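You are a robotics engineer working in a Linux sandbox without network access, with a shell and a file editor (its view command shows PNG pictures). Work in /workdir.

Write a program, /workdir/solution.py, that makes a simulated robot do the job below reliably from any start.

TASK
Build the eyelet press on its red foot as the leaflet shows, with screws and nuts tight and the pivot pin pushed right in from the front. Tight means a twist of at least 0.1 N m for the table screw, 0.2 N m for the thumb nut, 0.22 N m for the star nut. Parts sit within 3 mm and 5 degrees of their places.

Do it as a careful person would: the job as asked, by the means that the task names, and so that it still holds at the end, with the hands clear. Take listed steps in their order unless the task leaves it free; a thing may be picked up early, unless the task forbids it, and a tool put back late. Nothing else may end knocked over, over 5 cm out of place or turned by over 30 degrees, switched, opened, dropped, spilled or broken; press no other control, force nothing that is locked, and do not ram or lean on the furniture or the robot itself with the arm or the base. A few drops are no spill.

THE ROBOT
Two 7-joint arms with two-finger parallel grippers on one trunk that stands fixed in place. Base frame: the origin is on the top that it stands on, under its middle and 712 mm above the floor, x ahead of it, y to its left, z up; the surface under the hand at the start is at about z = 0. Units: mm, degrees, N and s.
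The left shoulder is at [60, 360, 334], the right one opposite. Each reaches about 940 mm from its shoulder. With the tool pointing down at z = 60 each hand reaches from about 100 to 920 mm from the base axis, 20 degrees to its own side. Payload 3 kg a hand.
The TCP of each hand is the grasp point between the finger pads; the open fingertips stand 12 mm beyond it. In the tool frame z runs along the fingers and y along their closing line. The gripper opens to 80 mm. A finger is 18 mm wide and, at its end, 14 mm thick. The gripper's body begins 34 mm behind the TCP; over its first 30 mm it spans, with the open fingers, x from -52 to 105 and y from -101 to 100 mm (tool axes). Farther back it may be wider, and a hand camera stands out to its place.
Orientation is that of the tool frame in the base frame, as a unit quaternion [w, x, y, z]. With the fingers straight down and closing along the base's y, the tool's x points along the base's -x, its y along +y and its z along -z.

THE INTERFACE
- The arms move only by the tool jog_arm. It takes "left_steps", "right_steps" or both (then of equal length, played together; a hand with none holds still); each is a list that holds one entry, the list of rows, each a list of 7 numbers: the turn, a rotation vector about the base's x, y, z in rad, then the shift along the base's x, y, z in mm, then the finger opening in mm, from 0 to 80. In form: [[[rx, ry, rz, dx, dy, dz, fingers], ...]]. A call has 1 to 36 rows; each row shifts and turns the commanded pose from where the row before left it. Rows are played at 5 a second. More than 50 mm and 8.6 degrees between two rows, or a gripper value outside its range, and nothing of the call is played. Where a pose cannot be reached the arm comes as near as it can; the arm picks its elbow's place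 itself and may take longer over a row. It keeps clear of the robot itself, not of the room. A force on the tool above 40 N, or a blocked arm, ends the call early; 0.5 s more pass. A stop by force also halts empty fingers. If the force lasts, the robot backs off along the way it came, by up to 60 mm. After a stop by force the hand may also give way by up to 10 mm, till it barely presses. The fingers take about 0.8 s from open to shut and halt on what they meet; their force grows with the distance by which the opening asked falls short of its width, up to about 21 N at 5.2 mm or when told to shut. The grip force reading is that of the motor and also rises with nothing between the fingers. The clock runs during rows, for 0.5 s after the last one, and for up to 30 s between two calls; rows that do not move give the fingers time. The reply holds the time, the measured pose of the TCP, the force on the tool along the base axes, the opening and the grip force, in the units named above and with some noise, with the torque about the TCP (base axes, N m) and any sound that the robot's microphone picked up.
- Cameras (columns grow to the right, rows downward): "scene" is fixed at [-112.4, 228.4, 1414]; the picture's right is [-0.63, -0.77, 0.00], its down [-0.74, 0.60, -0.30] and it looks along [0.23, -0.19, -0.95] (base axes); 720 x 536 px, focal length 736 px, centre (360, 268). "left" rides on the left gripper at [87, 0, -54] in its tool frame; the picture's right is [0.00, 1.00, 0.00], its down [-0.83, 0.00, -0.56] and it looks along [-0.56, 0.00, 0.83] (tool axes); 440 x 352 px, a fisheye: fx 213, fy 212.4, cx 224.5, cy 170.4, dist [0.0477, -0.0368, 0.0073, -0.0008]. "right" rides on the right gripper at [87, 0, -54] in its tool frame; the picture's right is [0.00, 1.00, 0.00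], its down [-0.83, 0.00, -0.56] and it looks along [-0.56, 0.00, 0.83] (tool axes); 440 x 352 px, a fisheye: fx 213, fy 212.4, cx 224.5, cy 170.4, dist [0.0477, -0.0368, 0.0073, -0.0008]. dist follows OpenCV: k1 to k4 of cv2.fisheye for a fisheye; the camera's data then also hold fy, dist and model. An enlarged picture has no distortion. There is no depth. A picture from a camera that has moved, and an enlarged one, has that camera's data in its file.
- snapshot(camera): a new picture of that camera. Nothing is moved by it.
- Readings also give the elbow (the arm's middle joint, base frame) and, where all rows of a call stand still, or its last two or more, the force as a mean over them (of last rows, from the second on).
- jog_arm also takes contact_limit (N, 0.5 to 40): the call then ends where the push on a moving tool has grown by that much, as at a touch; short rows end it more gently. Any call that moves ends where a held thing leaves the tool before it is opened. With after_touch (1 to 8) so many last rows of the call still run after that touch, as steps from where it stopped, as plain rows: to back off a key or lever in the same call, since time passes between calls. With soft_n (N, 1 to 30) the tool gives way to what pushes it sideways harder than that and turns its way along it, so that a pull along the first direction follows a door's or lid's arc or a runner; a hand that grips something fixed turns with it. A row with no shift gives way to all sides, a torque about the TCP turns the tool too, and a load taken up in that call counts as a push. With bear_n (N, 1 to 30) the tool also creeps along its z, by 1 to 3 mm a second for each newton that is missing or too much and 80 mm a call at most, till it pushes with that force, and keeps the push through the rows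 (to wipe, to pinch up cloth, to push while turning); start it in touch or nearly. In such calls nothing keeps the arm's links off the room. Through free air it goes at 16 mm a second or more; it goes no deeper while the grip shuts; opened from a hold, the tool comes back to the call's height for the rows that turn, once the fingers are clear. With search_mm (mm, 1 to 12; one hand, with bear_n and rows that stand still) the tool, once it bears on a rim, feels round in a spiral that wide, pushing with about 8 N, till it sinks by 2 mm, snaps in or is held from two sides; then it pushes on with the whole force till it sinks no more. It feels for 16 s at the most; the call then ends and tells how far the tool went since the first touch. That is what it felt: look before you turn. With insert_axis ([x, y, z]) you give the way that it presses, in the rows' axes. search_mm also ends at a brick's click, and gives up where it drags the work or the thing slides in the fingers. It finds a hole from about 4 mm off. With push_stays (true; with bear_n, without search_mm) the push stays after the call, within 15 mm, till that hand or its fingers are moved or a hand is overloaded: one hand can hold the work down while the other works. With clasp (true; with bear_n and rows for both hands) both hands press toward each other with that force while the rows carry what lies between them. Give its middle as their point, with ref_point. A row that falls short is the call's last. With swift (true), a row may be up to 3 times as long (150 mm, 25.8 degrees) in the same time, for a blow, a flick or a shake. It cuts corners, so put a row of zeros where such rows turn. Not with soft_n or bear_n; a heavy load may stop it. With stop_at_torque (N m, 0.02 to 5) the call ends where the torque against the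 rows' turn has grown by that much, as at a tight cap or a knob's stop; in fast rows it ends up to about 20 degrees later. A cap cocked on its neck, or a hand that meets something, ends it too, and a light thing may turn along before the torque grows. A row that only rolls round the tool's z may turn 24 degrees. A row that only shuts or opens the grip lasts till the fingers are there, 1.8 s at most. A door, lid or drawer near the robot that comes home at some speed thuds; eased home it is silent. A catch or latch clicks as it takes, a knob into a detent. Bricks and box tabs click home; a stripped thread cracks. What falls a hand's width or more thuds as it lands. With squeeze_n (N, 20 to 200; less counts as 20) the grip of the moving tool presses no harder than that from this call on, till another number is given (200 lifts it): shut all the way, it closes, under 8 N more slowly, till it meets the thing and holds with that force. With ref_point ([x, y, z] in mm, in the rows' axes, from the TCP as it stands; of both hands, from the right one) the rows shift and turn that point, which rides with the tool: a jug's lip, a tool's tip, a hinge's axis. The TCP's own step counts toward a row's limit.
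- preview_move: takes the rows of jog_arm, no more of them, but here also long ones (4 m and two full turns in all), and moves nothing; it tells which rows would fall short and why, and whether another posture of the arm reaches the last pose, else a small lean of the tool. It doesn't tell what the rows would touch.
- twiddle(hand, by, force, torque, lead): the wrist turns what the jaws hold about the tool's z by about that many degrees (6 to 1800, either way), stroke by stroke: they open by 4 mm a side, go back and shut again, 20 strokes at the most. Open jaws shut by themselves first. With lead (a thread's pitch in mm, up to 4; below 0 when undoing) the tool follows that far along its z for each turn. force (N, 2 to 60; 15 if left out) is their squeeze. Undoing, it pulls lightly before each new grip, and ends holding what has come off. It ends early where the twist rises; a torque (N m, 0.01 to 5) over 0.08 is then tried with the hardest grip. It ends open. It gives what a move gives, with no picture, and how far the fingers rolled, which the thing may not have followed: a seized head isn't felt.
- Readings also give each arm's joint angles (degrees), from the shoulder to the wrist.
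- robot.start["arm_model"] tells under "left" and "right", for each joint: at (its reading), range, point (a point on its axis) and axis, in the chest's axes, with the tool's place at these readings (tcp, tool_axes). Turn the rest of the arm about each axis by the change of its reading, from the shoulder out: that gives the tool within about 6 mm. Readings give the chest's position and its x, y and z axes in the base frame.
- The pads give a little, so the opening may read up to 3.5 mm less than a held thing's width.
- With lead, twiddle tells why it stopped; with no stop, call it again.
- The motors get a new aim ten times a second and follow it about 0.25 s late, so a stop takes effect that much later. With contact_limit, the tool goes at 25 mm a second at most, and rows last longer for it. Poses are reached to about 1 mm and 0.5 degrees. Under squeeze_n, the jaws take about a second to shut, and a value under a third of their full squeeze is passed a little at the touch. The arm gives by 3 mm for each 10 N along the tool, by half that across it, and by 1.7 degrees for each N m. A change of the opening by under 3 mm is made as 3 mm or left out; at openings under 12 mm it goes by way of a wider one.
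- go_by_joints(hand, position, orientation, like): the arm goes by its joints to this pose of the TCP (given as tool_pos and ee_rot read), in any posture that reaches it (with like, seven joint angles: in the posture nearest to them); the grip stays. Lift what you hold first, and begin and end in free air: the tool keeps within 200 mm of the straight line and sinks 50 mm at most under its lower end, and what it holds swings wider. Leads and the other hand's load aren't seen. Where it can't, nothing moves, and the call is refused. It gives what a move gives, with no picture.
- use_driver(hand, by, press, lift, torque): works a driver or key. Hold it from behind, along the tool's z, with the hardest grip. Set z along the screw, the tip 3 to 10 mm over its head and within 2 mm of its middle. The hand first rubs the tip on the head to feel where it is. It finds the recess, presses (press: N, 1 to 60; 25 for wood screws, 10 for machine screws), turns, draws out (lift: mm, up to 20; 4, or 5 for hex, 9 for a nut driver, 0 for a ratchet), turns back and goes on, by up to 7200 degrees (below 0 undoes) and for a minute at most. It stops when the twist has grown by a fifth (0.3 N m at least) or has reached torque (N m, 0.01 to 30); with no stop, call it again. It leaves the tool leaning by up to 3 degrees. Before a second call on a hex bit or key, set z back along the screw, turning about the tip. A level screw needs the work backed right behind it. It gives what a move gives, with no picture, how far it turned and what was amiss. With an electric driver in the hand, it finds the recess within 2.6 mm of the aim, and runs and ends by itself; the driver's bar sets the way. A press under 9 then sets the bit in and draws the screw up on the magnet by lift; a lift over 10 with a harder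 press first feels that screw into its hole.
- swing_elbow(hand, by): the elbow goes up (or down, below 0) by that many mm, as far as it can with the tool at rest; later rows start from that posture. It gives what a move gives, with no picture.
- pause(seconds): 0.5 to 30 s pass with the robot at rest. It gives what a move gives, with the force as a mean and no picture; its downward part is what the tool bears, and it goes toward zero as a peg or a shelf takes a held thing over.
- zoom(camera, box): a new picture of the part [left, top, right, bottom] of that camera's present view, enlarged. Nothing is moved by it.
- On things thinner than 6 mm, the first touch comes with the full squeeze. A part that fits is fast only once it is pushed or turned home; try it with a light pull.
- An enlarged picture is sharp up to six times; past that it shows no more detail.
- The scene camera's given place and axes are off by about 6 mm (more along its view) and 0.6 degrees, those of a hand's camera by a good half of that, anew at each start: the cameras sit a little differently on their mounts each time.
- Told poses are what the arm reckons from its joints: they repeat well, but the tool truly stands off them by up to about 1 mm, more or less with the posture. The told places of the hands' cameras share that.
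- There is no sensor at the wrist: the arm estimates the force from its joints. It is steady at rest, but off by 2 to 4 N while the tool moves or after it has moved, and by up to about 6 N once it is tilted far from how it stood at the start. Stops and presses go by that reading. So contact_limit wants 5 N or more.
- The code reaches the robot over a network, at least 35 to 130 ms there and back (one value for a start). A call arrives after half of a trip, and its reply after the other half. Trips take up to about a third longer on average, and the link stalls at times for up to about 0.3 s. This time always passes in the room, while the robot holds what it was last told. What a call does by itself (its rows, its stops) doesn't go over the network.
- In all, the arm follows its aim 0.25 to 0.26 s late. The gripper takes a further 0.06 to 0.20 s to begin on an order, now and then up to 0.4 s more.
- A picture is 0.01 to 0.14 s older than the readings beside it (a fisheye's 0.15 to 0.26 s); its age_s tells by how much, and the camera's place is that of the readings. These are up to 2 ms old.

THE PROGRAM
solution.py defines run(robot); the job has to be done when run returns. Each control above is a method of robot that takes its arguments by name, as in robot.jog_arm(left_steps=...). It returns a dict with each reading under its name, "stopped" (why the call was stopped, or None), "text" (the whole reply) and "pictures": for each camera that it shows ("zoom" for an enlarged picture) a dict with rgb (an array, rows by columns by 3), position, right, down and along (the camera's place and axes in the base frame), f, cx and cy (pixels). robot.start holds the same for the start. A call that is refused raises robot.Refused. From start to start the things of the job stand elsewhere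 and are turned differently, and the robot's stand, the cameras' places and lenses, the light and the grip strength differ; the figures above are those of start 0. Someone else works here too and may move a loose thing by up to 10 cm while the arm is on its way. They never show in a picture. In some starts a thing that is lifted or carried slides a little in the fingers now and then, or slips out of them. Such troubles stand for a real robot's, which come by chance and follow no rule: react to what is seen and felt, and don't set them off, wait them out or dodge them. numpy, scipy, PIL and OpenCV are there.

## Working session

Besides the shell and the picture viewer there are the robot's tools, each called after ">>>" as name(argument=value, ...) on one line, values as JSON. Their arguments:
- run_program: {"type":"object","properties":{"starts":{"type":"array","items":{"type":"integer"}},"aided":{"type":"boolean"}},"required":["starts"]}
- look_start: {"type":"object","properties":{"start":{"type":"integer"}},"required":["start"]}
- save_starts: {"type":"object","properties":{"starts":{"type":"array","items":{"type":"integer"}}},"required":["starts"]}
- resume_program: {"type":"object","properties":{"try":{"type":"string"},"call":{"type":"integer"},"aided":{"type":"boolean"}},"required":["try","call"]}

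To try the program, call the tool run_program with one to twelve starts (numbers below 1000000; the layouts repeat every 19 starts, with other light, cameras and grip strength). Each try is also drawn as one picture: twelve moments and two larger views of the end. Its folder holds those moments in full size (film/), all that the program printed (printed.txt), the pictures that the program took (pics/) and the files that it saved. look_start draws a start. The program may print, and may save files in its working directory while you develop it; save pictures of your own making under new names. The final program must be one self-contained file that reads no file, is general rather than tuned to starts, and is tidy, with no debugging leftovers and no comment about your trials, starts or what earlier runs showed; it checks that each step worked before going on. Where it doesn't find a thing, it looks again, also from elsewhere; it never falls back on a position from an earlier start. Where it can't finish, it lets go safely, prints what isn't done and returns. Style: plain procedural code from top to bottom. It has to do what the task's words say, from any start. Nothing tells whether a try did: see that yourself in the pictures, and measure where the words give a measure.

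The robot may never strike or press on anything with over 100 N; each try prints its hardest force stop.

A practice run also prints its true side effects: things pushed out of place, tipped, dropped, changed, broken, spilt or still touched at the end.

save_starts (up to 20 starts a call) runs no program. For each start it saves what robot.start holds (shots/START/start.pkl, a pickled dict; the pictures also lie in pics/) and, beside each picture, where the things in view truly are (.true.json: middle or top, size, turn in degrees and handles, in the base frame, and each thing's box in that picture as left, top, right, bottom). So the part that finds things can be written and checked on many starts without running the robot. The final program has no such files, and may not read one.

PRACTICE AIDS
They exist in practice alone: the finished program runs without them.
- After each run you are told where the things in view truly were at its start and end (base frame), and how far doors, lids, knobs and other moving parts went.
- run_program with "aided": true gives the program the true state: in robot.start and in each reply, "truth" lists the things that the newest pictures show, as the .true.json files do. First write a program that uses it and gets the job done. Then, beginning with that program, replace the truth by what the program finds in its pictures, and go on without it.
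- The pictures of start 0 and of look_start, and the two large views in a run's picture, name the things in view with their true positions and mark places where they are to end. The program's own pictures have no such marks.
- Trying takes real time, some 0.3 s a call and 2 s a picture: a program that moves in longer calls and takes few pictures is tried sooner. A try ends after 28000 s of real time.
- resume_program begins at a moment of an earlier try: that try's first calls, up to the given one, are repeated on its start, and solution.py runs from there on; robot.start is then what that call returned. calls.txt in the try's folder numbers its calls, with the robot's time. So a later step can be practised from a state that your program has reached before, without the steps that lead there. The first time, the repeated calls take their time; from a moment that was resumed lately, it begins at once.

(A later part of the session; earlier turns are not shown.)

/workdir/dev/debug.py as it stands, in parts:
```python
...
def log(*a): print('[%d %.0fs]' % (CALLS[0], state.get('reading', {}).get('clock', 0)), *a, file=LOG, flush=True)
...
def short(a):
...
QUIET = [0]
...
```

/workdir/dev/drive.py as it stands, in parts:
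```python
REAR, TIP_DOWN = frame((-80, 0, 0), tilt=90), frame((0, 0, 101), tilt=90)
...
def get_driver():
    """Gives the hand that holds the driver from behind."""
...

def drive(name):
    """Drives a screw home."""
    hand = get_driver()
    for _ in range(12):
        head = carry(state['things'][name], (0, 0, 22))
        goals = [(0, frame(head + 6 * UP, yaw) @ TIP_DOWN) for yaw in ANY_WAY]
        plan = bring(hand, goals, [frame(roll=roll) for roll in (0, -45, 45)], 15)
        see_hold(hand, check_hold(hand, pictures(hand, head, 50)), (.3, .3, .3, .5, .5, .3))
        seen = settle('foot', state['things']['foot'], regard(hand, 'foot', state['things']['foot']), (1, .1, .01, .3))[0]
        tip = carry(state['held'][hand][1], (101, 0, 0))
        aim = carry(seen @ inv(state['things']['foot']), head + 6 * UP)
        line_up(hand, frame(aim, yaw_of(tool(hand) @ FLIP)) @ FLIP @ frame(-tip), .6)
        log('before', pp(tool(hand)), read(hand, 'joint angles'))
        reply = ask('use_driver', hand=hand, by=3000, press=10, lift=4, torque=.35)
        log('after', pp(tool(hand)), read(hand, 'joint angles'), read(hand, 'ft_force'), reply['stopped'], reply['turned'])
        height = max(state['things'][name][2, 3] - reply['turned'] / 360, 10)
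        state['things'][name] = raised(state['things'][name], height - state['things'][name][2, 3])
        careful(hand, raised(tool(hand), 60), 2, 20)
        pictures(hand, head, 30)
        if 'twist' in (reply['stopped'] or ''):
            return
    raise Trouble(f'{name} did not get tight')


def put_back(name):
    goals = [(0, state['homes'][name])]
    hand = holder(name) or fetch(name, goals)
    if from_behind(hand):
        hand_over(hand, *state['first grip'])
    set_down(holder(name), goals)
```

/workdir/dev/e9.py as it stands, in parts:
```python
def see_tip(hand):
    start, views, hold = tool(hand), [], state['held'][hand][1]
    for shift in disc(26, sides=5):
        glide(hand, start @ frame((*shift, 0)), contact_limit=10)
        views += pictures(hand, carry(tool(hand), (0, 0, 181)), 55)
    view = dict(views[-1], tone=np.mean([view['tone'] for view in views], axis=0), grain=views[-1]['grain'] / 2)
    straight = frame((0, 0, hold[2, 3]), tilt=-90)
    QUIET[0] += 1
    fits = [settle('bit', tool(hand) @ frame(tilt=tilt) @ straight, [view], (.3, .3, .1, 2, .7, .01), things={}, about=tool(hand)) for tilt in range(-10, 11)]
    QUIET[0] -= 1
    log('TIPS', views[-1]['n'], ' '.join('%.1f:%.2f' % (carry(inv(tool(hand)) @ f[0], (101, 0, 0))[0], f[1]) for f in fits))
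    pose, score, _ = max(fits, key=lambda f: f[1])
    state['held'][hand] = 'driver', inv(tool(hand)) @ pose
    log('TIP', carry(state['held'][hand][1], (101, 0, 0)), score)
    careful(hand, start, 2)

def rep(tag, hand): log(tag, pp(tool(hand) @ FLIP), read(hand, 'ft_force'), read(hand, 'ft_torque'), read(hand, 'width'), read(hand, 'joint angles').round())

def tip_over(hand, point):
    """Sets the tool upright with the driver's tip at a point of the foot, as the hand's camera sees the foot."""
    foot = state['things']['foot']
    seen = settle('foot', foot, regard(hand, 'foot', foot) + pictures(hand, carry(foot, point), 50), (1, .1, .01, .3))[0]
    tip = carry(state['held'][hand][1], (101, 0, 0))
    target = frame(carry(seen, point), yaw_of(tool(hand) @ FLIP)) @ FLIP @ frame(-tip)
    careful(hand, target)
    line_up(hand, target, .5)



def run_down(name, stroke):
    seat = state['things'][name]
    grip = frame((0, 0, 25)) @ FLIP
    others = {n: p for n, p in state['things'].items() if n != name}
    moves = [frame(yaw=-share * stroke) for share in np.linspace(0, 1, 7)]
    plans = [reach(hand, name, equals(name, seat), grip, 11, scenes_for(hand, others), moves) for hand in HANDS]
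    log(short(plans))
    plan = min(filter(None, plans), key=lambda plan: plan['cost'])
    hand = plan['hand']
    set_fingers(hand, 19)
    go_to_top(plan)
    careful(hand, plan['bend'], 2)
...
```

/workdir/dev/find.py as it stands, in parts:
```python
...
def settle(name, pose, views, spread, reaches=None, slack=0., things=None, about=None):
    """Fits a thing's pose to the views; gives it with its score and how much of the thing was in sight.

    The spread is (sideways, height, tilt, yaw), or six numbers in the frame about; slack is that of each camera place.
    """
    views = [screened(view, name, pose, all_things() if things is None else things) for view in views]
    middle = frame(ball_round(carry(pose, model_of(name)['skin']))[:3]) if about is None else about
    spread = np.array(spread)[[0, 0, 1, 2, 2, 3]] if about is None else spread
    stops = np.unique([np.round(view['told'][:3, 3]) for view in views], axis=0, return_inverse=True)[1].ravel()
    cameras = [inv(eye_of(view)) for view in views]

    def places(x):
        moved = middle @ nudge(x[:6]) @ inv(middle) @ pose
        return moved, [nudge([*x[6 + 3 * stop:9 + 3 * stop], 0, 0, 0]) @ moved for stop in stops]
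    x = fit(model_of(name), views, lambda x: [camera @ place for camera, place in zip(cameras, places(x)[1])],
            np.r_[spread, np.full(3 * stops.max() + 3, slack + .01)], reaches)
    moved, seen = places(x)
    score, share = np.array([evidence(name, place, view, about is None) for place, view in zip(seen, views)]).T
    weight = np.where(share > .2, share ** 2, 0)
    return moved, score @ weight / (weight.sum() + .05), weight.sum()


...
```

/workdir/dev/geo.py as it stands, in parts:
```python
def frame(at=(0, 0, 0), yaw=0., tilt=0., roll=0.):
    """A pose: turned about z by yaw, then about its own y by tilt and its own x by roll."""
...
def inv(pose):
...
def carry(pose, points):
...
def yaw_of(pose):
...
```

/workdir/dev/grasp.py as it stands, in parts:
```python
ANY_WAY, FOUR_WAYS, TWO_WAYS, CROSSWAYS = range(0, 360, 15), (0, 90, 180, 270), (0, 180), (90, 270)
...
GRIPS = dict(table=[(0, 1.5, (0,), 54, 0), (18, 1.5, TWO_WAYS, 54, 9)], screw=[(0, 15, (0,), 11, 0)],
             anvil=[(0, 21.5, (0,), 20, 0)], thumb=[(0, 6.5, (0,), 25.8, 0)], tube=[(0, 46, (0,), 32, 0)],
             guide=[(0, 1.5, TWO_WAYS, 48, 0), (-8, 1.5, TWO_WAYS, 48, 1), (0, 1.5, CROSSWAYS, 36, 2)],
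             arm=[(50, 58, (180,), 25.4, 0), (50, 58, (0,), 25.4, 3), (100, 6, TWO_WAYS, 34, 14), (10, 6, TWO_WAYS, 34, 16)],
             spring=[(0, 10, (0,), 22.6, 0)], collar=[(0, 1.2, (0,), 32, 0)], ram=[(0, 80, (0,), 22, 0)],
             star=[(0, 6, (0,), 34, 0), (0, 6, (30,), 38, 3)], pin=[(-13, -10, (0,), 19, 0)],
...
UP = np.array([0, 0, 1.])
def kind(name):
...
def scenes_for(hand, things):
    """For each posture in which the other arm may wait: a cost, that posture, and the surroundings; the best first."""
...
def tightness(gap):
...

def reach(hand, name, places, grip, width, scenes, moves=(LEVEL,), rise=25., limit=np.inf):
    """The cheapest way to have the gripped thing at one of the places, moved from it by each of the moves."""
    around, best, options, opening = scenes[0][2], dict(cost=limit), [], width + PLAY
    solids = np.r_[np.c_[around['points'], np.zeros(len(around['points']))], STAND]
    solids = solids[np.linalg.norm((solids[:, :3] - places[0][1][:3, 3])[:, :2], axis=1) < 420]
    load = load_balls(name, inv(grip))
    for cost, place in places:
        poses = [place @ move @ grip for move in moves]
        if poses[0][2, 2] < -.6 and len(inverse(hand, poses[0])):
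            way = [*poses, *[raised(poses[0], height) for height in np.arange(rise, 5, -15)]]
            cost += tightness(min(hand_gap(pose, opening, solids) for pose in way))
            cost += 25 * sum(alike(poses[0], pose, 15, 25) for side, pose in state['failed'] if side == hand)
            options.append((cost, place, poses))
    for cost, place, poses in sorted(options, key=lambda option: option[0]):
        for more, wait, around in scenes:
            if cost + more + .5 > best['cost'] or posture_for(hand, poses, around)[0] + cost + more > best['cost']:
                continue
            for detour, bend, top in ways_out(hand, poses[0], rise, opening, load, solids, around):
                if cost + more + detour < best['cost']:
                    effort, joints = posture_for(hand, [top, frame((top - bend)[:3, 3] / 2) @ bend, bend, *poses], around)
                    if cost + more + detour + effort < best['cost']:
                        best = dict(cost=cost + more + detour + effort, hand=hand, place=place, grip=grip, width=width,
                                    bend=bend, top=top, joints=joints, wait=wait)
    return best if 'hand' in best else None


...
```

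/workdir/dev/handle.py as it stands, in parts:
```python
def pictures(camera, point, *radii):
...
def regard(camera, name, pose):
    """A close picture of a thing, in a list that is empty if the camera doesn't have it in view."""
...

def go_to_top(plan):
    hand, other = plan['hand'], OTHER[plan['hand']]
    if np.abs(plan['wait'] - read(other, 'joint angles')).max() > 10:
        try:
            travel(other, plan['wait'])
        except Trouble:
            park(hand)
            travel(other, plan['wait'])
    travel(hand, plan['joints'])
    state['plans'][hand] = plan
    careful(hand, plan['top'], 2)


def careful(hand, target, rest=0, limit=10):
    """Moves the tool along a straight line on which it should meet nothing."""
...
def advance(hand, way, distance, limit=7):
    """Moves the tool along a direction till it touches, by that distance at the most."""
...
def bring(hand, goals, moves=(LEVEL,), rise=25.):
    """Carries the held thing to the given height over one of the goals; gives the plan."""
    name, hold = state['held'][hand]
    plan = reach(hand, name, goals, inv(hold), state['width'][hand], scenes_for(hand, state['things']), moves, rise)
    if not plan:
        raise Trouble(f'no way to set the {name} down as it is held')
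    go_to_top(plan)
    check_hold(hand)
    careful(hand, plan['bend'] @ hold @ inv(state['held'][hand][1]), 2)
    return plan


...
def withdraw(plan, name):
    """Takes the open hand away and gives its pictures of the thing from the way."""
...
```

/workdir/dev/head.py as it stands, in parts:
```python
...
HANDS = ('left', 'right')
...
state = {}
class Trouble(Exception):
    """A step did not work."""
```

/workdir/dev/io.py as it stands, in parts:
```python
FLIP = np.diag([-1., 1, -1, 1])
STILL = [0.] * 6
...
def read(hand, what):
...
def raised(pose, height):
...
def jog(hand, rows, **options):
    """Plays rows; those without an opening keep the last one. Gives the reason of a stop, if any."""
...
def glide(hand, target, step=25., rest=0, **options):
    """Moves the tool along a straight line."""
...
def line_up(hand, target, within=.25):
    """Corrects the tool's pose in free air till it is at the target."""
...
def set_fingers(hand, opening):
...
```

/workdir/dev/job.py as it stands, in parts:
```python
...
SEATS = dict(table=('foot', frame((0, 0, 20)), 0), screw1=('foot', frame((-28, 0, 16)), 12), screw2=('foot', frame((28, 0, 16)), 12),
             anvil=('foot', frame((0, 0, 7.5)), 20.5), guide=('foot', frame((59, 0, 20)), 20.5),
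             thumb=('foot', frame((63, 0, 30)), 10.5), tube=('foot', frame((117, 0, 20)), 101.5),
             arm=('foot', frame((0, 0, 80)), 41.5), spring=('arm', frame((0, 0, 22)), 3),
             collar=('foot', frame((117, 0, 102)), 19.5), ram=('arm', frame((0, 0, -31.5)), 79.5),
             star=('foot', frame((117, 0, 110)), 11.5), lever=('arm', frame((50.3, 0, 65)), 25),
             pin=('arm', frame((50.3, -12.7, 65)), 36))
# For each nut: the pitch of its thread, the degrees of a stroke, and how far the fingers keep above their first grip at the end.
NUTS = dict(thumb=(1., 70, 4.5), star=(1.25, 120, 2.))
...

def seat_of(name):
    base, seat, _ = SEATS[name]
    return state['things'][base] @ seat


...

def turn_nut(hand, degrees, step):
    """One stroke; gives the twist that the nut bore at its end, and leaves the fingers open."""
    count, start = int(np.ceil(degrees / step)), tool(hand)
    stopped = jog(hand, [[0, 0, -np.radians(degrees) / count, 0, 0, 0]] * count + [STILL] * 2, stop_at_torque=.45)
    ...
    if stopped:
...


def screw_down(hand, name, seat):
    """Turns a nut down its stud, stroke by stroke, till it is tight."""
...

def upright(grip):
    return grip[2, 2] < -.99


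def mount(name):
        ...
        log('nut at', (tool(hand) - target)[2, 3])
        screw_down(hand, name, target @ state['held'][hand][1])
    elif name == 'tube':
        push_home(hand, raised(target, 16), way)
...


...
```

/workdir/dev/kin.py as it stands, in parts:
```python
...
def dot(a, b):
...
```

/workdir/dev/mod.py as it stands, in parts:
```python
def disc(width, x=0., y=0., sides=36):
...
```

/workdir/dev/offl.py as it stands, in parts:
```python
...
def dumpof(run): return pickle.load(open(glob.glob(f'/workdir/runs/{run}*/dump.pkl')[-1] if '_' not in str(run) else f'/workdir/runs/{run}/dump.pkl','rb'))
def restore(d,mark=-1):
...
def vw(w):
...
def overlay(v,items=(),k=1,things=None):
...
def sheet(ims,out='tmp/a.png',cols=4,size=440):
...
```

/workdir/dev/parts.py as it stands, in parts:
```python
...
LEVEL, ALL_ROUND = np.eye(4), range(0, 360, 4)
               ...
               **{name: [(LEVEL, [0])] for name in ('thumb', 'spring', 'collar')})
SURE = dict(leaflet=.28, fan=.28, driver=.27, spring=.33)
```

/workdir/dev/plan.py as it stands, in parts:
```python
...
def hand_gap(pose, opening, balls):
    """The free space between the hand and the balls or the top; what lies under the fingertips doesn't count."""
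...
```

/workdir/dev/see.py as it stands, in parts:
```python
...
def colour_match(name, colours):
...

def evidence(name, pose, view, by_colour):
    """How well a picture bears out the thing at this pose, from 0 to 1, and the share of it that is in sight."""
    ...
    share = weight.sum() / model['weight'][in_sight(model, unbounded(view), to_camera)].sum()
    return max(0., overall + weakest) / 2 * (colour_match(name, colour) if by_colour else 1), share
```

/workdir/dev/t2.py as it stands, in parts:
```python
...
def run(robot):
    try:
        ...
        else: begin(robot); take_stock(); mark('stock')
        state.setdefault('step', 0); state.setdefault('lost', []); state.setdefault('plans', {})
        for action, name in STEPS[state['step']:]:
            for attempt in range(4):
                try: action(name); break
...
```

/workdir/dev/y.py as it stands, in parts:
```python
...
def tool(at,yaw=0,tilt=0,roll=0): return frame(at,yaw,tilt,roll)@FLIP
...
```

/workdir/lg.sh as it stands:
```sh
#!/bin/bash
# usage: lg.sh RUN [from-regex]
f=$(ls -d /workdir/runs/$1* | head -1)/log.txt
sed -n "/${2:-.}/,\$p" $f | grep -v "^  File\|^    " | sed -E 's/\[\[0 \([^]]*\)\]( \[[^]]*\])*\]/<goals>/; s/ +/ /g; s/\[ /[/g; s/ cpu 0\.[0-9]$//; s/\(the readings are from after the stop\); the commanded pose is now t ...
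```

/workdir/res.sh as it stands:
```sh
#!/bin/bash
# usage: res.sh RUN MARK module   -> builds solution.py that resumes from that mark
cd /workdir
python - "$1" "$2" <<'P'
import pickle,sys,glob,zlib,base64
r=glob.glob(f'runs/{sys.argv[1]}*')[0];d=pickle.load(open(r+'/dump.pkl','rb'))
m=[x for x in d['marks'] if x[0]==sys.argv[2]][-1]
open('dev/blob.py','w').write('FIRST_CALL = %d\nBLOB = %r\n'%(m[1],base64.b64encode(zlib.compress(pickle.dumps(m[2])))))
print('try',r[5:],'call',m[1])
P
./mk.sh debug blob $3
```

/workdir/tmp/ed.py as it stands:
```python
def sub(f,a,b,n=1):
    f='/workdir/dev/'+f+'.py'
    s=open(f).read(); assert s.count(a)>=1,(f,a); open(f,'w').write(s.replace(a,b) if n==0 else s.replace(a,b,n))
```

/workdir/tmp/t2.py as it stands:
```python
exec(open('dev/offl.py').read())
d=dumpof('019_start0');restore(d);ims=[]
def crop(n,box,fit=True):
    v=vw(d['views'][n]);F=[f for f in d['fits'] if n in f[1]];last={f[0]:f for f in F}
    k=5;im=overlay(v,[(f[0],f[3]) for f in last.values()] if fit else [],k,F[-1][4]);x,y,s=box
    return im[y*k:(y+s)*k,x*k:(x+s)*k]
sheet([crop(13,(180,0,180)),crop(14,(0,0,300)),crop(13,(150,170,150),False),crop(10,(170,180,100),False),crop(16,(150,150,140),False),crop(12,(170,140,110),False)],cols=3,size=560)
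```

View /workdir/tmp/a.png

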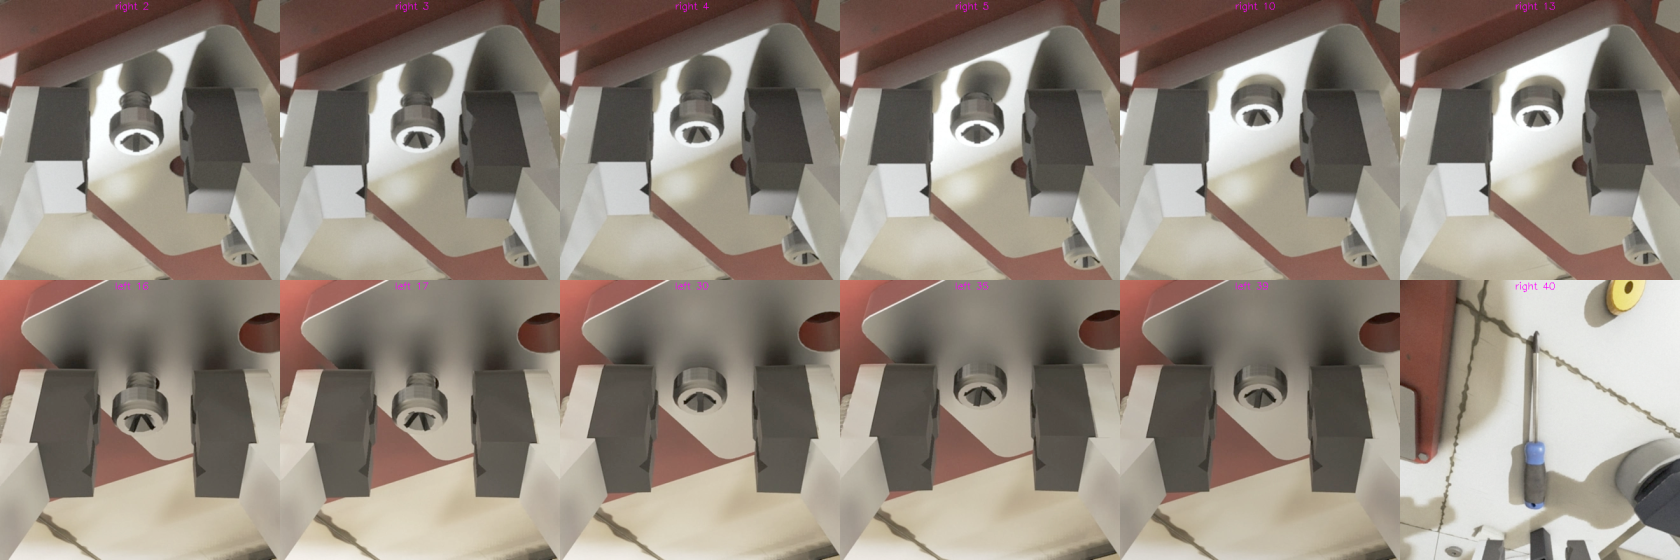

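```bash
cd /workdir && cp -r dev dev_old1 && python - <<'E'
exec(open('tmp/ed.py').read())
s=open('dev/drive.py').read()
a=s.index('def drive(name)'); b=s.index('def put_back')
s=s[:a]+'''def see_tip(hand):
    """Finds the held driver's tip in the mean of several pictures, in which all that lies behind it is blurred."""
    start, views = tool(hand), []
    for shift in disc(26, sides=5):
        glide(hand, start @ frame((*shift, 0)), contact_limit=10)
        views += pictures(hand, carry(tool(hand), (0, 0, 181)), 55)
    view = dict(views[-1], tone=np.mean([view['tone'] for view in views], axis=0), grain=views[-1]['grain'] / 2)
    straight = frame((0, 0, np.linalg.norm(state['held'][hand][1][:3, 3])), tilt=-90)
    QUIET[0] += 1
    fits = [settle('bit', tool(hand) @ frame(tilt=tilt) @ straight, [view], (.3, .3, .1, 2, .7, .01), things={}, about=tool(hand))
            for tilt in np.arange(-11, 11, .7)]
    QUIET[0] -= 1
    pose, score, _ = max(fits, key=lambda found: found[1])
    log('TIP', views[-1]['n'], carry(inv(tool(hand)) @ pose, (101, 0, 0)), ' '.join('%.1f:%.2f' % (carry(inv(tool(hand)) @ f[0], (101, 0, 0))[0], f[1]) for f in sorted(fits, key=lambda f: -f[1])[:6]))
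    if score < .4:
        raise Trouble('the tip of the driver is not to be seen')
    state['held'][hand] = 'driver', inv(tool(hand)) @ pose


def touch_with_tip(hand, place, within):
    """Lowers the upright driver onto a place; gives how far above it the tip seems to have stopped."""
    target = seen_shift(hand, 'foot', place[:3, 3]) @ place @ TIP_DOWN @ inv(state['held'][hand][1])
    careful(hand, raised(target, 22))
    careful(hand, raised(target, within))
    line_up(hand, raised(target, within), .4)
    advance(hand, -UP, 2 * within + 2, 6)
    return (tool(hand) - target)[2, 3]


def drive(name):
    """Tightens a screw that has been run down: the bit turns on the head till it drops in and the twist has grown."""
    hand, foot = get_driver(), state['things']['foot']
    head = foot @ frame((SEATS[name][1][0, 3], 0, 32))
    plan = bring(hand, [(0, head @ frame(yaw=yaw) @ TIP_DOWN) for yaw in ANY_WAY], [frame(roll=roll) for roll in range(0, 201, 50)], 40)
    head = plan['place'] @ inv(TIP_DOWN)
    see_tip(hand)
    longer = touch_with_tip(hand, frame(carry(foot, (0, 16, 28)) - head[:3, 3]) @ head, 10)
    log('longer', longer)
    state['held'][hand] = 'driver', state['held'][hand][1] @ frame((longer, 0, 0))
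    careful(hand, raised(tool(hand), 44), limit=20)
    careful(hand, raised(head, 40) @ TIP_DOWN @ inv(state['held'][hand][1]))
    see_tip(hand)
    above = touch_with_tip(hand, head, 3.5)
    twists = [read(hand, 'ft_torque')[2]]
    jog(hand, [STILL] * 5, bear_n=10)
    idle, twists, z = (twists[0] + read(hand, 'ft_torque')[2]) / 2, [0, 0], tool(hand)[2, 3] - above
    while len(twists) < 22 and np.mean(twists[-2:]) < .45:
        jog(hand, [[0, 0, -np.radians(5), 0, 0, 0]] * 2 + [STILL] * 2, bear_n=10)
        twists.append(read(hand, 'ft_torque')[2] - idle)
        log('   turn %.1f %.2f' % (tool(hand)[2, 3] - z, twists[-1]), read(hand, 'width'))
    jog(hand, [[0, 0, np.radians(2.5), 0, 0, 2]] * 6)
    careful(hand, raised(tool(hand), 30), limit=20)
    careful(hand, raised(tool(hand), (plan['top'] - tool(hand))[2, 3]), 2)
    if np.mean(twists[-2:]) < .45:
        raise Trouble(f'{name} did not get tight')


'''+s[b:]
open('dev/drive.py','w').write(s)

sub('handle','''def go_to_top(plan):''','''def seen_shift(hand, base, point):
    """How the hand's camera sees a standing thing shifted from its noted pose, near a point on it."""
    pose = state['things'][base]
    return settle(base, pose, pictures(hand, point, 50) + regard(hand, base, pose), (1, .1, .01, .3))[0] @ inv(pose)


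def go_to_top(plan):''')
sub('handle',"scenes_for(hand, state['things']), moves, rise)","scenes_for(hand, state['things']), moves, rise, spare=2)")
sub('grasp',"moves=(LEVEL,), rise=25., limit=np.inf):","moves=(LEVEL,), rise=25., limit=np.inf, spare=0.):")
sub('grasp',"cost += tightness(min(hand_gap(pose, opening, solids) for pose in way))","cost += tightness(spare + min(hand_gap(raised(pose, spare / 2), opening, solids) for pose in way))")
sub('see',"def evidence(name, pose, view, by_colour):","def evidence(name, pose, view, colour_share):")
sub('see',"(colour_match(name, colour) if by_colour else 1), share","(1 - colour_share * (1 - colour_match(name, colour)) if colour_share else 1), share")
sub('find',"evidence(name, place, view, about is None) for","evidence(name, place, view, colour_share) for")
sub('find',"    moved, seen = places(x)\n","    moved, seen = places(x)\n    colour_share = 0 if about is not None else .3 if things is None else 1\n")
sub('parts',"SURE = dict(leaflet=.28, fan=.28, driver=.27, spring=.33)","SURE = dict(leaflet=.28, fan=.28, tray=.28, driver=.27, spring=.33)")

s=open('dev/job.py').read()
a=s.index('# For each nut'); b=s.index('def seat_of')
s=s[:a]+'''# For each thread: its pitch, the degrees of a stroke, the height of the fingertips, and the height of the part when it is down.
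THREADS = dict(screw1=(1., 240, 29, 10), screw2=(1., 120, 29, 10), thumb=(1., 70, 40.5, 30), star=(1.25, 120, 118, 110))
NUTS = ('thumb', 'star')
# Moves from the seat that the hand needs room for.
MOVES = dict(tube=[frame((0, 0, 13))], thumb=[frame((0, 0, 4.5))], star=[frame((0, 0, 3))], pin=[frame((0, -41, 0)), LEVEL])


'''+s[b:]
a=s.index('def turn_nut'); b=s.index('def upright')
s=s[:a]+'''def stroke(hand, start, degrees, step, opening):
    """Grips, turns, opens and goes back to the start. Gives the degrees turned and the twist borne at their end."""
    count = int(np.ceil(degrees / step))
    jog(hand, [[*STILL, 0]])
    stopped = jog(hand, [[0, 0, -np.radians(degrees) / count, 0, 0, 0]] * count + [STILL] * 2, **(dict(stop_at_torque=.6) if step < 20 else {}))
    turned, twist, w = (yaw_of(start @ FLIP) - yaw_of(tool(hand) @ FLIP) + 60) % 360 - 60, read(hand, 'ft_torque')[2], read(hand, 'width')
    jog(hand, [[*STILL, opening], STILL, STILL])
    twist -= read(hand, 'ft_torque')[2]
    log('   stroke %.0f %.2f' % (turned, twist), w, bool(stopped), (tool(hand) - start)[:3, 3])
    count = int(np.ceil(max(turned, 1) / 20))
    jog(hand, [[0, 0, np.radians(turned) / count, 0, 0, 0]] * count + [STILL])
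    glide(hand, start, contact_limit=10)
    return turned, twist


def height_over(hand, name, seat, guess):
    """How far above its seat the camera sees a part, or the guess if it doesn't see it well."""
    pose = raised(seat, guess)
    pose, score, _ = settle(name, pose, regard(hand, name, pose), (.5, .5, 3, .01, .01, 30 * (name == 'star') + .01), about=pose)
    return (pose - seat)[2, 3] if score > .25 else guess


def run_down(name):
    """Turns a screw or nut down its thread with the fingers, stroke by stroke; a nut till it is tight."""
    pitch, degrees, tips, down = THREADS[name]
    seat = raised(seat_of(name), down - SEATS[name][1][2, 3])
    grip, width = frame((0, 0, tips + 12 - down)) @ FLIP, GRIPS[kind(name)][-1][3]
    others = {other: pose for other, pose in state['things'].items() if other != name}
    places, moves = [(0, seat @ frame(yaw=yaw)) for yaw in range(0, 360, 5)], [frame(yaw=-turn) for turn in np.linspace(0, degrees, 7)]
    plans = [plan for plan in (reach(hand, name, places, grip, width - 3, scenes_for(hand, others), moves) for hand in HANDS) if plan]
    if not plans:
        raise Trouble(f'no way to turn the {name}')
    plan = min(plans, key=lambda plan: plan['cost'])
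    log(short(plan))
    hand, opening = plan['hand'], width + 9
    set_fingers(hand, opening)
    go_to_top(plan)
    careful(hand, plan['bend'], 2)
    shift = seen_shift(hand, 'foot', seat[:3, 3])
    start, seat = shift @ plan['place'] @ grip, shift @ seat
    line_up(hand, raised(start, 18), .4)
    if advance(hand, -UP, 18 if name in NUTS else 22, 6):
        start = raised(start, (tool(hand) - start)[2, 3] + .8)
    if abs(start[2, 3] - tips - 12) > 3:
        raise Trouble(f'the fingers met something at the {name}')
    line_up(hand, start, .4)
    height, twists = height_over(hand, name, seat, 5), [0, 0]
    for _ in range(int(360 * (height / pitch + 4) / degrees)):
        turned, twist = stroke(hand, start, degrees, 6 if name in NUTS and height < 1.8 else 20, opening)
        twists.append(twist)
        height -= pitch * turned / 360
        if len(twists) % 4 == 0 and (height > 0 or name in NUTS):
            height = height_over(hand, name, seat, height)
        log('   height %.1f' % height)
        if height < 1.5 and min(twists[-2:]) > .28 if name in NUTS else height < -1:
            break
    done = height_over(hand, name, seat, 2) < 1.2 and (name not in NUTS or min(twists[-2:]) > .28)
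    state['things'][name] = raised(seat_of(name), down - SEATS[name][1][2, 3])
    withdraw(plan, name)
    if not done:
        raise Trouble(f'the {name} did not go down its thread')


'''+s[b:]
s=s.replace('''        screw_down(hand, name, target @ state['held'][hand][1])
''','')
a=s.index('STEPS = ')
s=s[:a]+'''STEPS = [(mount, 'table'), (mount, 'screw1'), (mount, 'screw2'), (run_down, 'screw2'), (run_down, 'screw1'),
         (drive, 'screw1'), (drive, 'screw2'), (put_back, 'driver'), (mount, 'anvil'), (mount, 'guide'),
         (mount, 'thumb'), (run_down, 'thumb'), (mount, 'tube'), (mount, 'arm'), (mount, 'spring'), (mount, 'collar'),
         (mount, 'ram'), (mount, 'star'), (run_down, 'star'), (mount, 'lever'), (mount, 'pin')]
'''
open('dev/job.py','w').write(s)
s=open('dev/t2.py').read()
s=s.replace("state.setdefault('step', 0);","state.setdefault('step', 0); state['step'] = globals().get('STEP', state['step']);").replace("for attempt in range(4):","for attempt in range(3):")
open('dev/t2.py','w').write(s)
E
echo "STEP = 5" > dev/step.py; ./res.sh 030_start4 'run down' "step t2"; sed -n '/^def mount/,/^def back_off/p' dev/job.py
```

```text
try 030_start4 call 474
1804 /workdir/solution.py
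def mount(name):
    """Fetches a part and puts it in its seat."""
    entry, moves = SEATS[name][2], MOVES.get(name, [LEVEL])
    way = seat_of(name)[:3, 1] if name == 'pin' else -UP
    rise, goals = 25 if name == 'pin' else max(25, entry + 6) - moves[0][2, 3], equals(name, seat_of(name))
    hand = holder(name) or fetch(name, goals, moves, rise, upright if name in NUTS else None)
    mark('held ' + name)
    plan = bring(hand, goals, moves, rise)
    careful(hand, frame(-way * (entry + 5)) @ plan['place'] @ inv(state['held'][hand][1]), 2)
    target = aim(hand, name, inv(seat_of(name)) @ plan['place'], way)
    if name in NUTS:
        advance(hand, way, 16, 6)
        log('nut at', (tool(hand) - target)[2, 3])
    elif name == 'tube':
        push_home(hand, raised(target, 16), way)
    elif push_home(hand, target, way) > 2.5:
        log('NOT HOME')
    let_go(hand)
    state['things'][name] = plan['place']
    state['placed'].append(name)
    views = withdraw(plan, name)
    for view in views:
        pose, score, sight = settle(name, plan['place'], [view], (1.5, 2, 2, 2))
        base = settle(SEATS[name][0], state['things'][SEATS[name][0]], [view], (1.5, .3, .01, .4))
        log('CHECK', name, pp(inv(base[0] @ inv(state['things'][SEATS[name][0]]) @ plan['place']) @ pose), '%.2f %.2f base %.2f' % (score, sight, base[1]))


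def back_off(hand):
```

>>> resume_program(try="030_start4", call=474)

```text
start 4: the program ran to its end; ended at 1365 s after 549 calls; force stops 0; side effects: none; picture: runs/031_start4/film.png
truly, at the start (base frame, mm): press table middle [275.0, 195.0, 4.0], turned -60.0 degrees; eyelet anvil middle [207.0, -313.0, 17.0], turned 180.0 degrees; edge guide middle [178.0, 241.0, 9.0], turned 79.0 degrees; spacer tube middle [84.0, 202.0, 30.0], turned -122.0 degrees; press arm middle [410.0, 182.0, 39.0], turned -88.0 degrees; clamp collar middle [233.0, 330.0, 4.0], turned 92.0 degrees; return spring middle [265.0, 425.0, 13.0], turned -92.0 degrees; press ram middle [388.0, -269.0, 52.0], turned -89.0 degrees; press lever middle [403.0, -412.0, 11.0], turned 173.0 degrees; pivot pin middle [292.0, -268.0, 20.0], turned -89.0 degrees; table screw middle [387.0, -124.0, 19.0], turned -89.0 degrees; table screw middle [387.0, -167.0, 19.0], turned -89.0 degrees; thumb nut middle [166.0, -115.0, 8.0], turned -59.0 degrees; star nut middle [160.0, -180.0, 8.0], turned -79.0 degrees; desk fan vanes middle [414.0, 443.0, 265.0], turned to 0.0 degrees (shut 0.0, open 180.0); leaflet middle [573.0, -43.0, 133.0], turned -88.0 degrees
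truly, at the end (base frame, mm): press table middle [334.0, 65.0, 24.0], turned -88.0 degrees; eyelet anvil middle [207.0, -313.0, 17.0], turned 180.0 degrees; edge guide middle [178.0, 241.0, 9.0], turned 79.0 degrees; spacer tube middle [84.0, 202.0, 30.0], turned -122.0 degrees; press arm middle [410.0, 182.0, 39.0], turned -88.0 degrees; clamp collar middle [233.0, 330.0, 4.0], turned 92.0 degrees; return spring middle [265.0, 425.0, 13.0], turned -92.0 degrees; press ram middle [388.0, -269.0, 52.0], turned -89.0 degrees; press lever middle [403.0, -412.0, 11.0], turned 173.0 degrees; pivot pin middle [292.0, -268.0, 20.0], turned -89.0 degrees; table screw middle [334.0, 93.0, 21.0], turned 151.0 degrees; table screw middle [334.0, 37.0, 21.0], turned -166.0 degrees; thumb nut middle [166.0, -115.0, 8.0], turned -59.0 degrees; star nut middle [160.0, -180.0, 8.0], turned -79.0 degrees; desk fan vanes middle [414.0, 443.0, 265.0], turned to 0.0 degrees (shut 0.0, open 180.0)
truly, parts that move: desk fan vanes turns from 0 (shut) to 180 (open) degrees: 0 at the start, 0 to 0 on the way, 0 at the end
T: screw1 screw1 did not get tight
T: anvil the left hand fell short
T: anvil the left hand fell short
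T: anvil the left hand fell short
FAILED n
    else: raise Trouble('gave up')
          ^^^^^^^^^^^^^^^^^^^^^^^^
<run_path>.Trouble: gave up
```

```bash
cd /workdir && W=170 ./lg.sh 031 | grep -v " fit \|plan_move\|take \|bring \|aim \|> jog_arm stopped in row\|found" | cut -d' ' -f2- | awk '/ stroke | height | turn /{sub(/^[0-9]+s\] /,""); printf "%s; ", $0; next}{print}' | sed 's/stroke //g; s/height/h/g; s/False//g' | fold -w 220
```

```text
780s] MARK held driver
808s] widths 26.3 32.9 [1.5 -2.4 0.5] [-3.4 2.7 -2.7]
819s] hand_over right (-80.0 0 0.0 | 0 90.0 0) 33 -> None cpu 1.0
819s] MARK passed driver
833s] TIP 12 [-14.39 0.02 180.1 ] -14.4:0.59 0.3:0.57 3.9:0.57 0.5:0.56 -14.8:0.55 0.8:0.55
848s] longer -0.47048143811343834
859s] TIP 19 [-2.02 0.83 180.19] -2.0:0.52 2.8:0.49 -10.9:0.47 -6.6:0.46 -4.4:0.45 -19.2:0.45
turn -2.9 -0.08 32.6; turn -3.0 -0.20 32.6; turn -3.1 0.05 32.6; turn -3.1 0.00 32.6; turn -3.2 -0.02 32.6; turn -3.2 -0.03 32.6; turn -3.2 -0.04 32.6; turn -3.2 -0.07 32.6; turn -3.3 -0.01 32.6; turn -3.2 0.07 32.6; tur
n -3.4 -0.06 32.6; turn -3.4 0.05 32.6; turn -3.3 -0.12 32.6; turn -3.3 -0.06 32.6; turn -3.3 -0.14 32.6; turn -3.4 -0.01 32.6; turn -3.4 0.06 32.6; turn -3.4 -0.06 32.6; turn -3.6 0.00 32.6; turn -3.9 -0.11 32.2; 909s] 
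TROUBLE drive screw1 screw1 did not get tight
909s] MARK trouble
929s] TIP 27 [-10.19 -3.87 179.88] -10.2:0.59 -13.3:0.59 -13.4:0.59 -13.3:0.58 -13.2:0.57 -30.0:0.52
939s] longer 0.29634420287942476
950s] TIP 34 [-9.46 -3.82 180.21] -9.5:0.63 -27.0:0.62 -12.5:0.59 -26.8:0.59 -12.6:0.59 -12.4:0.58
turn -2.0 0.05 32.2; turn -2.3 -0.01 32.2; turn -2.2 -0.07 32.2; turn -2.2 0.04 32.2; turn -2.0 -0.12 32.2; turn -2.3 -0.04 32.2; turn -3.4 0.05 32.2; turn -3.4 0.07 32.2; turn -3.4 0.28 32.2; turn -3.4 0.31 32.2; turn -
3.2 0.33 32.2; turn -3.2 0.38 32.2; turn -3.3 0.55 32.2; 991s] MARK drive screw1
1007s] TIP 42 [-31.47 -2.22 177.72] -31.5:0.68 -27.9:0.67 -31.4:0.66 -10.6:0.66 -10.7:0.65 -10.6:0.65
1022s] longer -1.5075133202401503
1033s] TIP 49 [-9.11 -3.09 178.74] -9.1:0.64 -12.1:0.63 -11.9:0.62 -12.2:0.62 -11.6:0.61 -32.0:0.49
turn -1.1 0.20 31.8; turn -1.1 -0.07 31.8; turn -1.1 -0.07 31.8; turn -1.0 0.07 31.8; turn -1.1 -0.23 31.8; turn -2.2 0.14 31.8; turn -2.2 0.23 31.8; turn -2.2 0.40 31.8; turn -2.2 0.42 31.8; turn -2.2 0.55 31.8; 1063s] 
MARK drive screw2
1091s] widths 31.8 25.9 [-0.2 1.1 -2.8] [1.1 -1. 1.2]
1102s] hand_over left (-17.3 -0.1 -0.1 | 0.2 -0.2 180.0) 26.30 -> None cpu 1.0
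1106s] SLID driver (0.0 0.1 1.3 | 0.1 0 0)
1125s] set_down right <goals> -> None
1125s] MARK put_back driver
1136s] refused left [44.7 21.2 15.7 106. 11.1 103.7 -94.1] [79.08 33.51 -1.69 93.71 1.17 52.8 -103. ] other [28.8 -30. 0.8 115. 0.4 95.1 -0.4] (206.9 -311.0 178.5 | 
1138s] refused left [61.89 27.35 7. 99.85 6.14 78.25 -98.55] [79.08 33.51 -1.69 93.71 1.17 52.8 -103. ] other [28.8 -30. 0.8 115. 0.4 95.1 -0.4] (206.9 -311.0 178.5 
1139s] refused left [70.49 30.43 2.66 96.78 3.66 65.53 -100.78] [79.08 33.51 -1.69 93.71 1.17 52.8 -103. ] other [28.8 -30. 0.8 115. 0.4 95.1 -0.4] (206.9 -311.0 178
1151s] > jog_arm left hand out of reach, approached as far as the arm can: row 15 (row 15: the arm would meet the robot's body; short by 4.0 mm and 0 degrees)
1151s] TROUBLE mount anvil the left hand fell short
1151s] MARK trouble
1222s] refused left [59.3 25.5 -5.9 100.5 5.2 72.4 -64. ] [74.84 33.77 3.31 93.31 -2.31 52.98 -71. ] other [29.1 -30. 0.6 115.1 0.3 94.8 -0.4] (207.3 -312.3 178.5 | 
1224s] refused left [67.07 29.64 -1.29 96.91 1.45 62.69 -67.5 ] [74.84 33.77 3.31 93.31 -2.31 52.98 -71. ] other [29.1 -30.1 0.7 115.1 0.3 94.8 -0.4] (207.3 -312.3 1
1225s] refused left [70.96 31.71 1.01 95.11 -0.43 57.84 -69.25] [74.84 33.77 3.31 93.31 -2.31 52.98 -71. ] other [29.1 -30.1 0.7 115.1 0.3 94.8 -0.4] (207.3 -312.3 1
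1235s] > jog_arm left hand out of reach, approached as far as the arm can: row 15 (row 15: the arm would meet the robot's body; short by 4.0 mm and 0 degrees)
1235s] TROUBLE mount anvil the left hand fell short
1235s] MARK trouble
1318s] > jog_arm left hand out of reach, approached as far as the arm can: row 9 (row 9: the arm would meet the robot's body; short by 5.0 mm and 0 degrees)
1318s] TROUBLE mount anvil the left hand fell short
1318s] MARK trouble
1365s] Traceback (most recent call last):
gave up

1365s] MARK end
1365s] real 1283 cpu 136
```

```bash
cd /workdir && cat > tmp/tips2.py <<'E'
exec(open('dev/offl.py').read())
SETS=[('031_start4',n) for n in (12,19,27,34,42,49)]+[('029_start4',n) for n in (4,20,36,43)]+[('028_start4',32),('030_start4',51)]
D={}
def views_of(r,n):
    if r not in D: D[r]=dumpof(r)
    restore(D[r]); return [vw(D[r]['views'][k]) for k in range(n-4,n+1)]
if __name__=='__main__':
  ims=[]
  for r,n in SETS:
    V=views_of(r,n)
    m=np.mean([v['rgb'].astype(float) for v in V],0).astype(np.uint8)
    G=np.array([np.stack([cv2.Sobel(v['tone'],cv2.CV_32F,*o) for o in ((1,0),(0,1))],-1).reshape(*v['tone'].shape[:2],6)/(4*v['grain']) for v in V])
    E=np.sort(np.linalg.norm(G,axis=3),0)[1]
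    a=overlay(dict(V[-1],rgb=m),[],1)[:,150:290]; b=cv2.cvtColor(np.clip(E*20,0,255).astype(np.uint8),cv2.COLOR_GRAY2BGR)[:,150:290]
    ims.append(np.hstack([a,b])); print(r,n,[round(v['f']) for v in V],V[0]['size'],V[0]['grain'])
  cv2.imwrite('tmp/a.png',np.vstack([np.hstack(ims[:6]),np.hstack(ims[6:])]))
E
python tmp/tips2.py
```

```text
031_start4 12 [914, 914, 914, 914, 914] [440 440] 0.0070537980645895
031_start4 19 [914, 914, 914, 914, 914] [440 440] 0.005891613662242889
031_start4 27 [914, 914, 914, 914, 914] [440 440] 0.00539805693551898
031_start4 34 [914, 914, 914, 914, 914] [440 440] 0.0054529327899217606
031_start4 42 [914, 914, 914, 914, 914] [440 440] 0.0065688481554389
031_start4 49 [914, 914, 914, 914, 914] [440 440] 0.005138183943927288
029_start4 4 [914, 914, 914, 914, 914] [440 440] 0.004846557974815369
029_start4 20 [914, 914, 914, 914, 914] [440 440] 0.004817413166165352
029_start4 36 [914, 914, 914, 914, 914] [440 440] 0.0047132293693721294
029_start4 43 [914, 914, 914, 914, 914] [440 440] 0.004579321946948767
028_start4 32 [914, 914, 914, 914, 914] [440 440] 0.004361673723906279
030_start4 51 [914, 914, 914, 914, 914] [440 440] 0.005285091232508421
```

View /workdir/tmp/a.png

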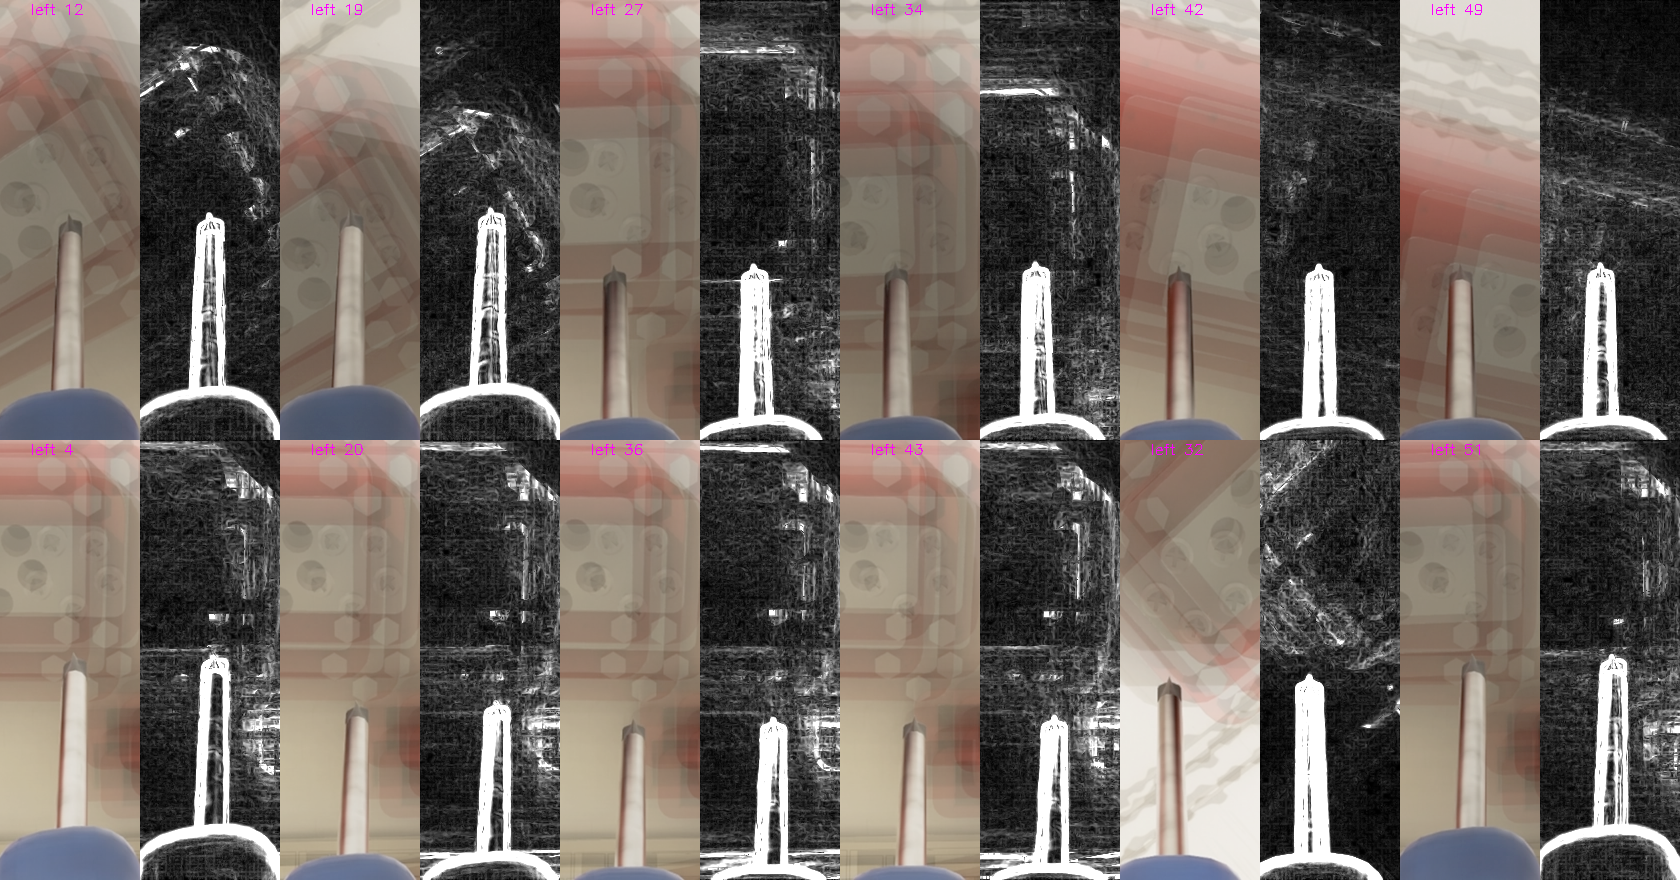

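```bash
cd /workdir && cat > tmp/tips3.py <<'E'
__name__='x'; exec(open('tmp/tips2.py').read())
def shaft_end(views):
    slopes = [sum(dot(d, d) for d in (cv2.Sobel(v['tone'], cv2.CV_32F, *order) for order in ((1, 0), (0, 1)))) / (4 * v['grain']) ** 2 for v in views]
    mask = (np.sort(slopes, axis=0)[1] > 7 ** 2).astype(np.uint8)
    mask = cv2.morphologyEx(cv2.morphologyEx(mask, cv2.MORPH_CLOSE, np.ones((1, 25))), cv2.MORPH_OPEN, np.ones((41, 15)))
    count, labels, stats, _ = cv2.connectedComponentsWithStats(mask)
    rows, columns = np.nonzero(labels == 1 + stats[1:, 4].argmax())
    end = rows < rows.min() + 20
    return np.array([np.median(columns[end]) + .5, rows.min()]), end.sum() / 20, mask
ims=[]
for r,n in SETS:
    V=views_of(r,n); v=V[-1]; px,w,mask=shaft_end(V)
    cam=state['lens'][v['camera']]['place']@state['mount'][v['camera']]
    ray=cam[:3,:3]@np.r_[(px-v['centre'])/v['f'],1]
    out=[]
    for s in (98,):
        p=cam[:3,3]+ray*(80.4+s-cam[2,3])/ray[2]; out.append(p*181.4/np.linalg.norm(p))
    T=v['told']@inv(state['lens'][v['camera']]['place'])
    view=dict(v,tone=np.mean([u['tone'] for u in V],0),grain=v['grain']/2)
    pose,s,_=settle('bit',T@frame(tilt=np.degrees(out[0][0]/181),roll=-np.degrees(out[0][1]/181))@frame((0,0,80.4),tilt=-90),[view],(.01,.01,.01,.3,.3,.01),things={},about=T)
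    print(r,n,px,w,out,carry(inv(T)@pose,(101,0,0)),'%.2f'%s)
    m=np.mean([v['rgb'].astype(float) for v in V],0).astype(np.uint8)
    im=overlay(dict(v,rgb=m),[('bit',pose)],4,{}); u=(4*px).astype(int); cv2.drawMarker(im,tuple(u),(255,0,0),0,15)
    ims.append(im[u[1]-70:u[1]+170,u[0]-120:u[0]+120])
sheet(ims,cols=6,size=240)
E
python tmp/tips3.py
```

```text
031_start4 12 [220.5 219. ] 25.15 [array([  5.52,   0.03, 181.32])] [  6.36   0.11 181.29] 0.53
031_start4 19 [223.5 212. ] 25.3 [array([  7.4 ,   0.83, 181.25])] [  7.06   0.2  181.26] 0.32
031_start4 27 [205.5 270. ] 26.35 [array([ -8.7 ,  -4.13, 181.14])] [ -8.68  -4.16 181.14] 0.13
031_start4 34 [206.5 267. ] 26.15 [array([ -7.84,  -3.85, 181.19])] [ -7.86  -3.94 181.19] 0.44
031_start4 42 [209.5 271. ] 27.55 [array([ -8.99,  -3.04, 181.15])] [ -8.72  -2.95 181.17] 0.36
031_start4 49 [210.5 270. ] 27.3 [array([ -8.7 ,  -2.76, 181.17])] [ -8.62  -2.75 181.17] 0.49
029_start4 4 [225.5 218. ] 26.9 [array([  5.79,   1.36, 181.3 ])] [  5.95   1.31 181.3 ] 0.21
029_start4 20 [227.5 265. ] 26.05 [array([ -7.26,   1.89, 181.24])] [ -7.46   1.87 181.24] 0.37
029_start4 36 [223.5 281. ] 26.4 [array([-11.88,   0.79, 181.01])] [-11.88   0.96 181.01] 0.33
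029_start4 43 [239.5 272. ] 45.35 [array([ -9.27,   5.18, 181.09])] [ -9.2    4.64 181.11] 0.35
028_start4 32 [199.5 241. ] 27.55 [array([ -0.5 ,  -5.64, 181.31])] [ -0.65  -5.71 181.31] 0.28
030_start4 51 [223.5 218. ] 24.75 [array([  5.79,   0.83, 181.31])] [  5.99   0.96 181.3 ] 0.52
```

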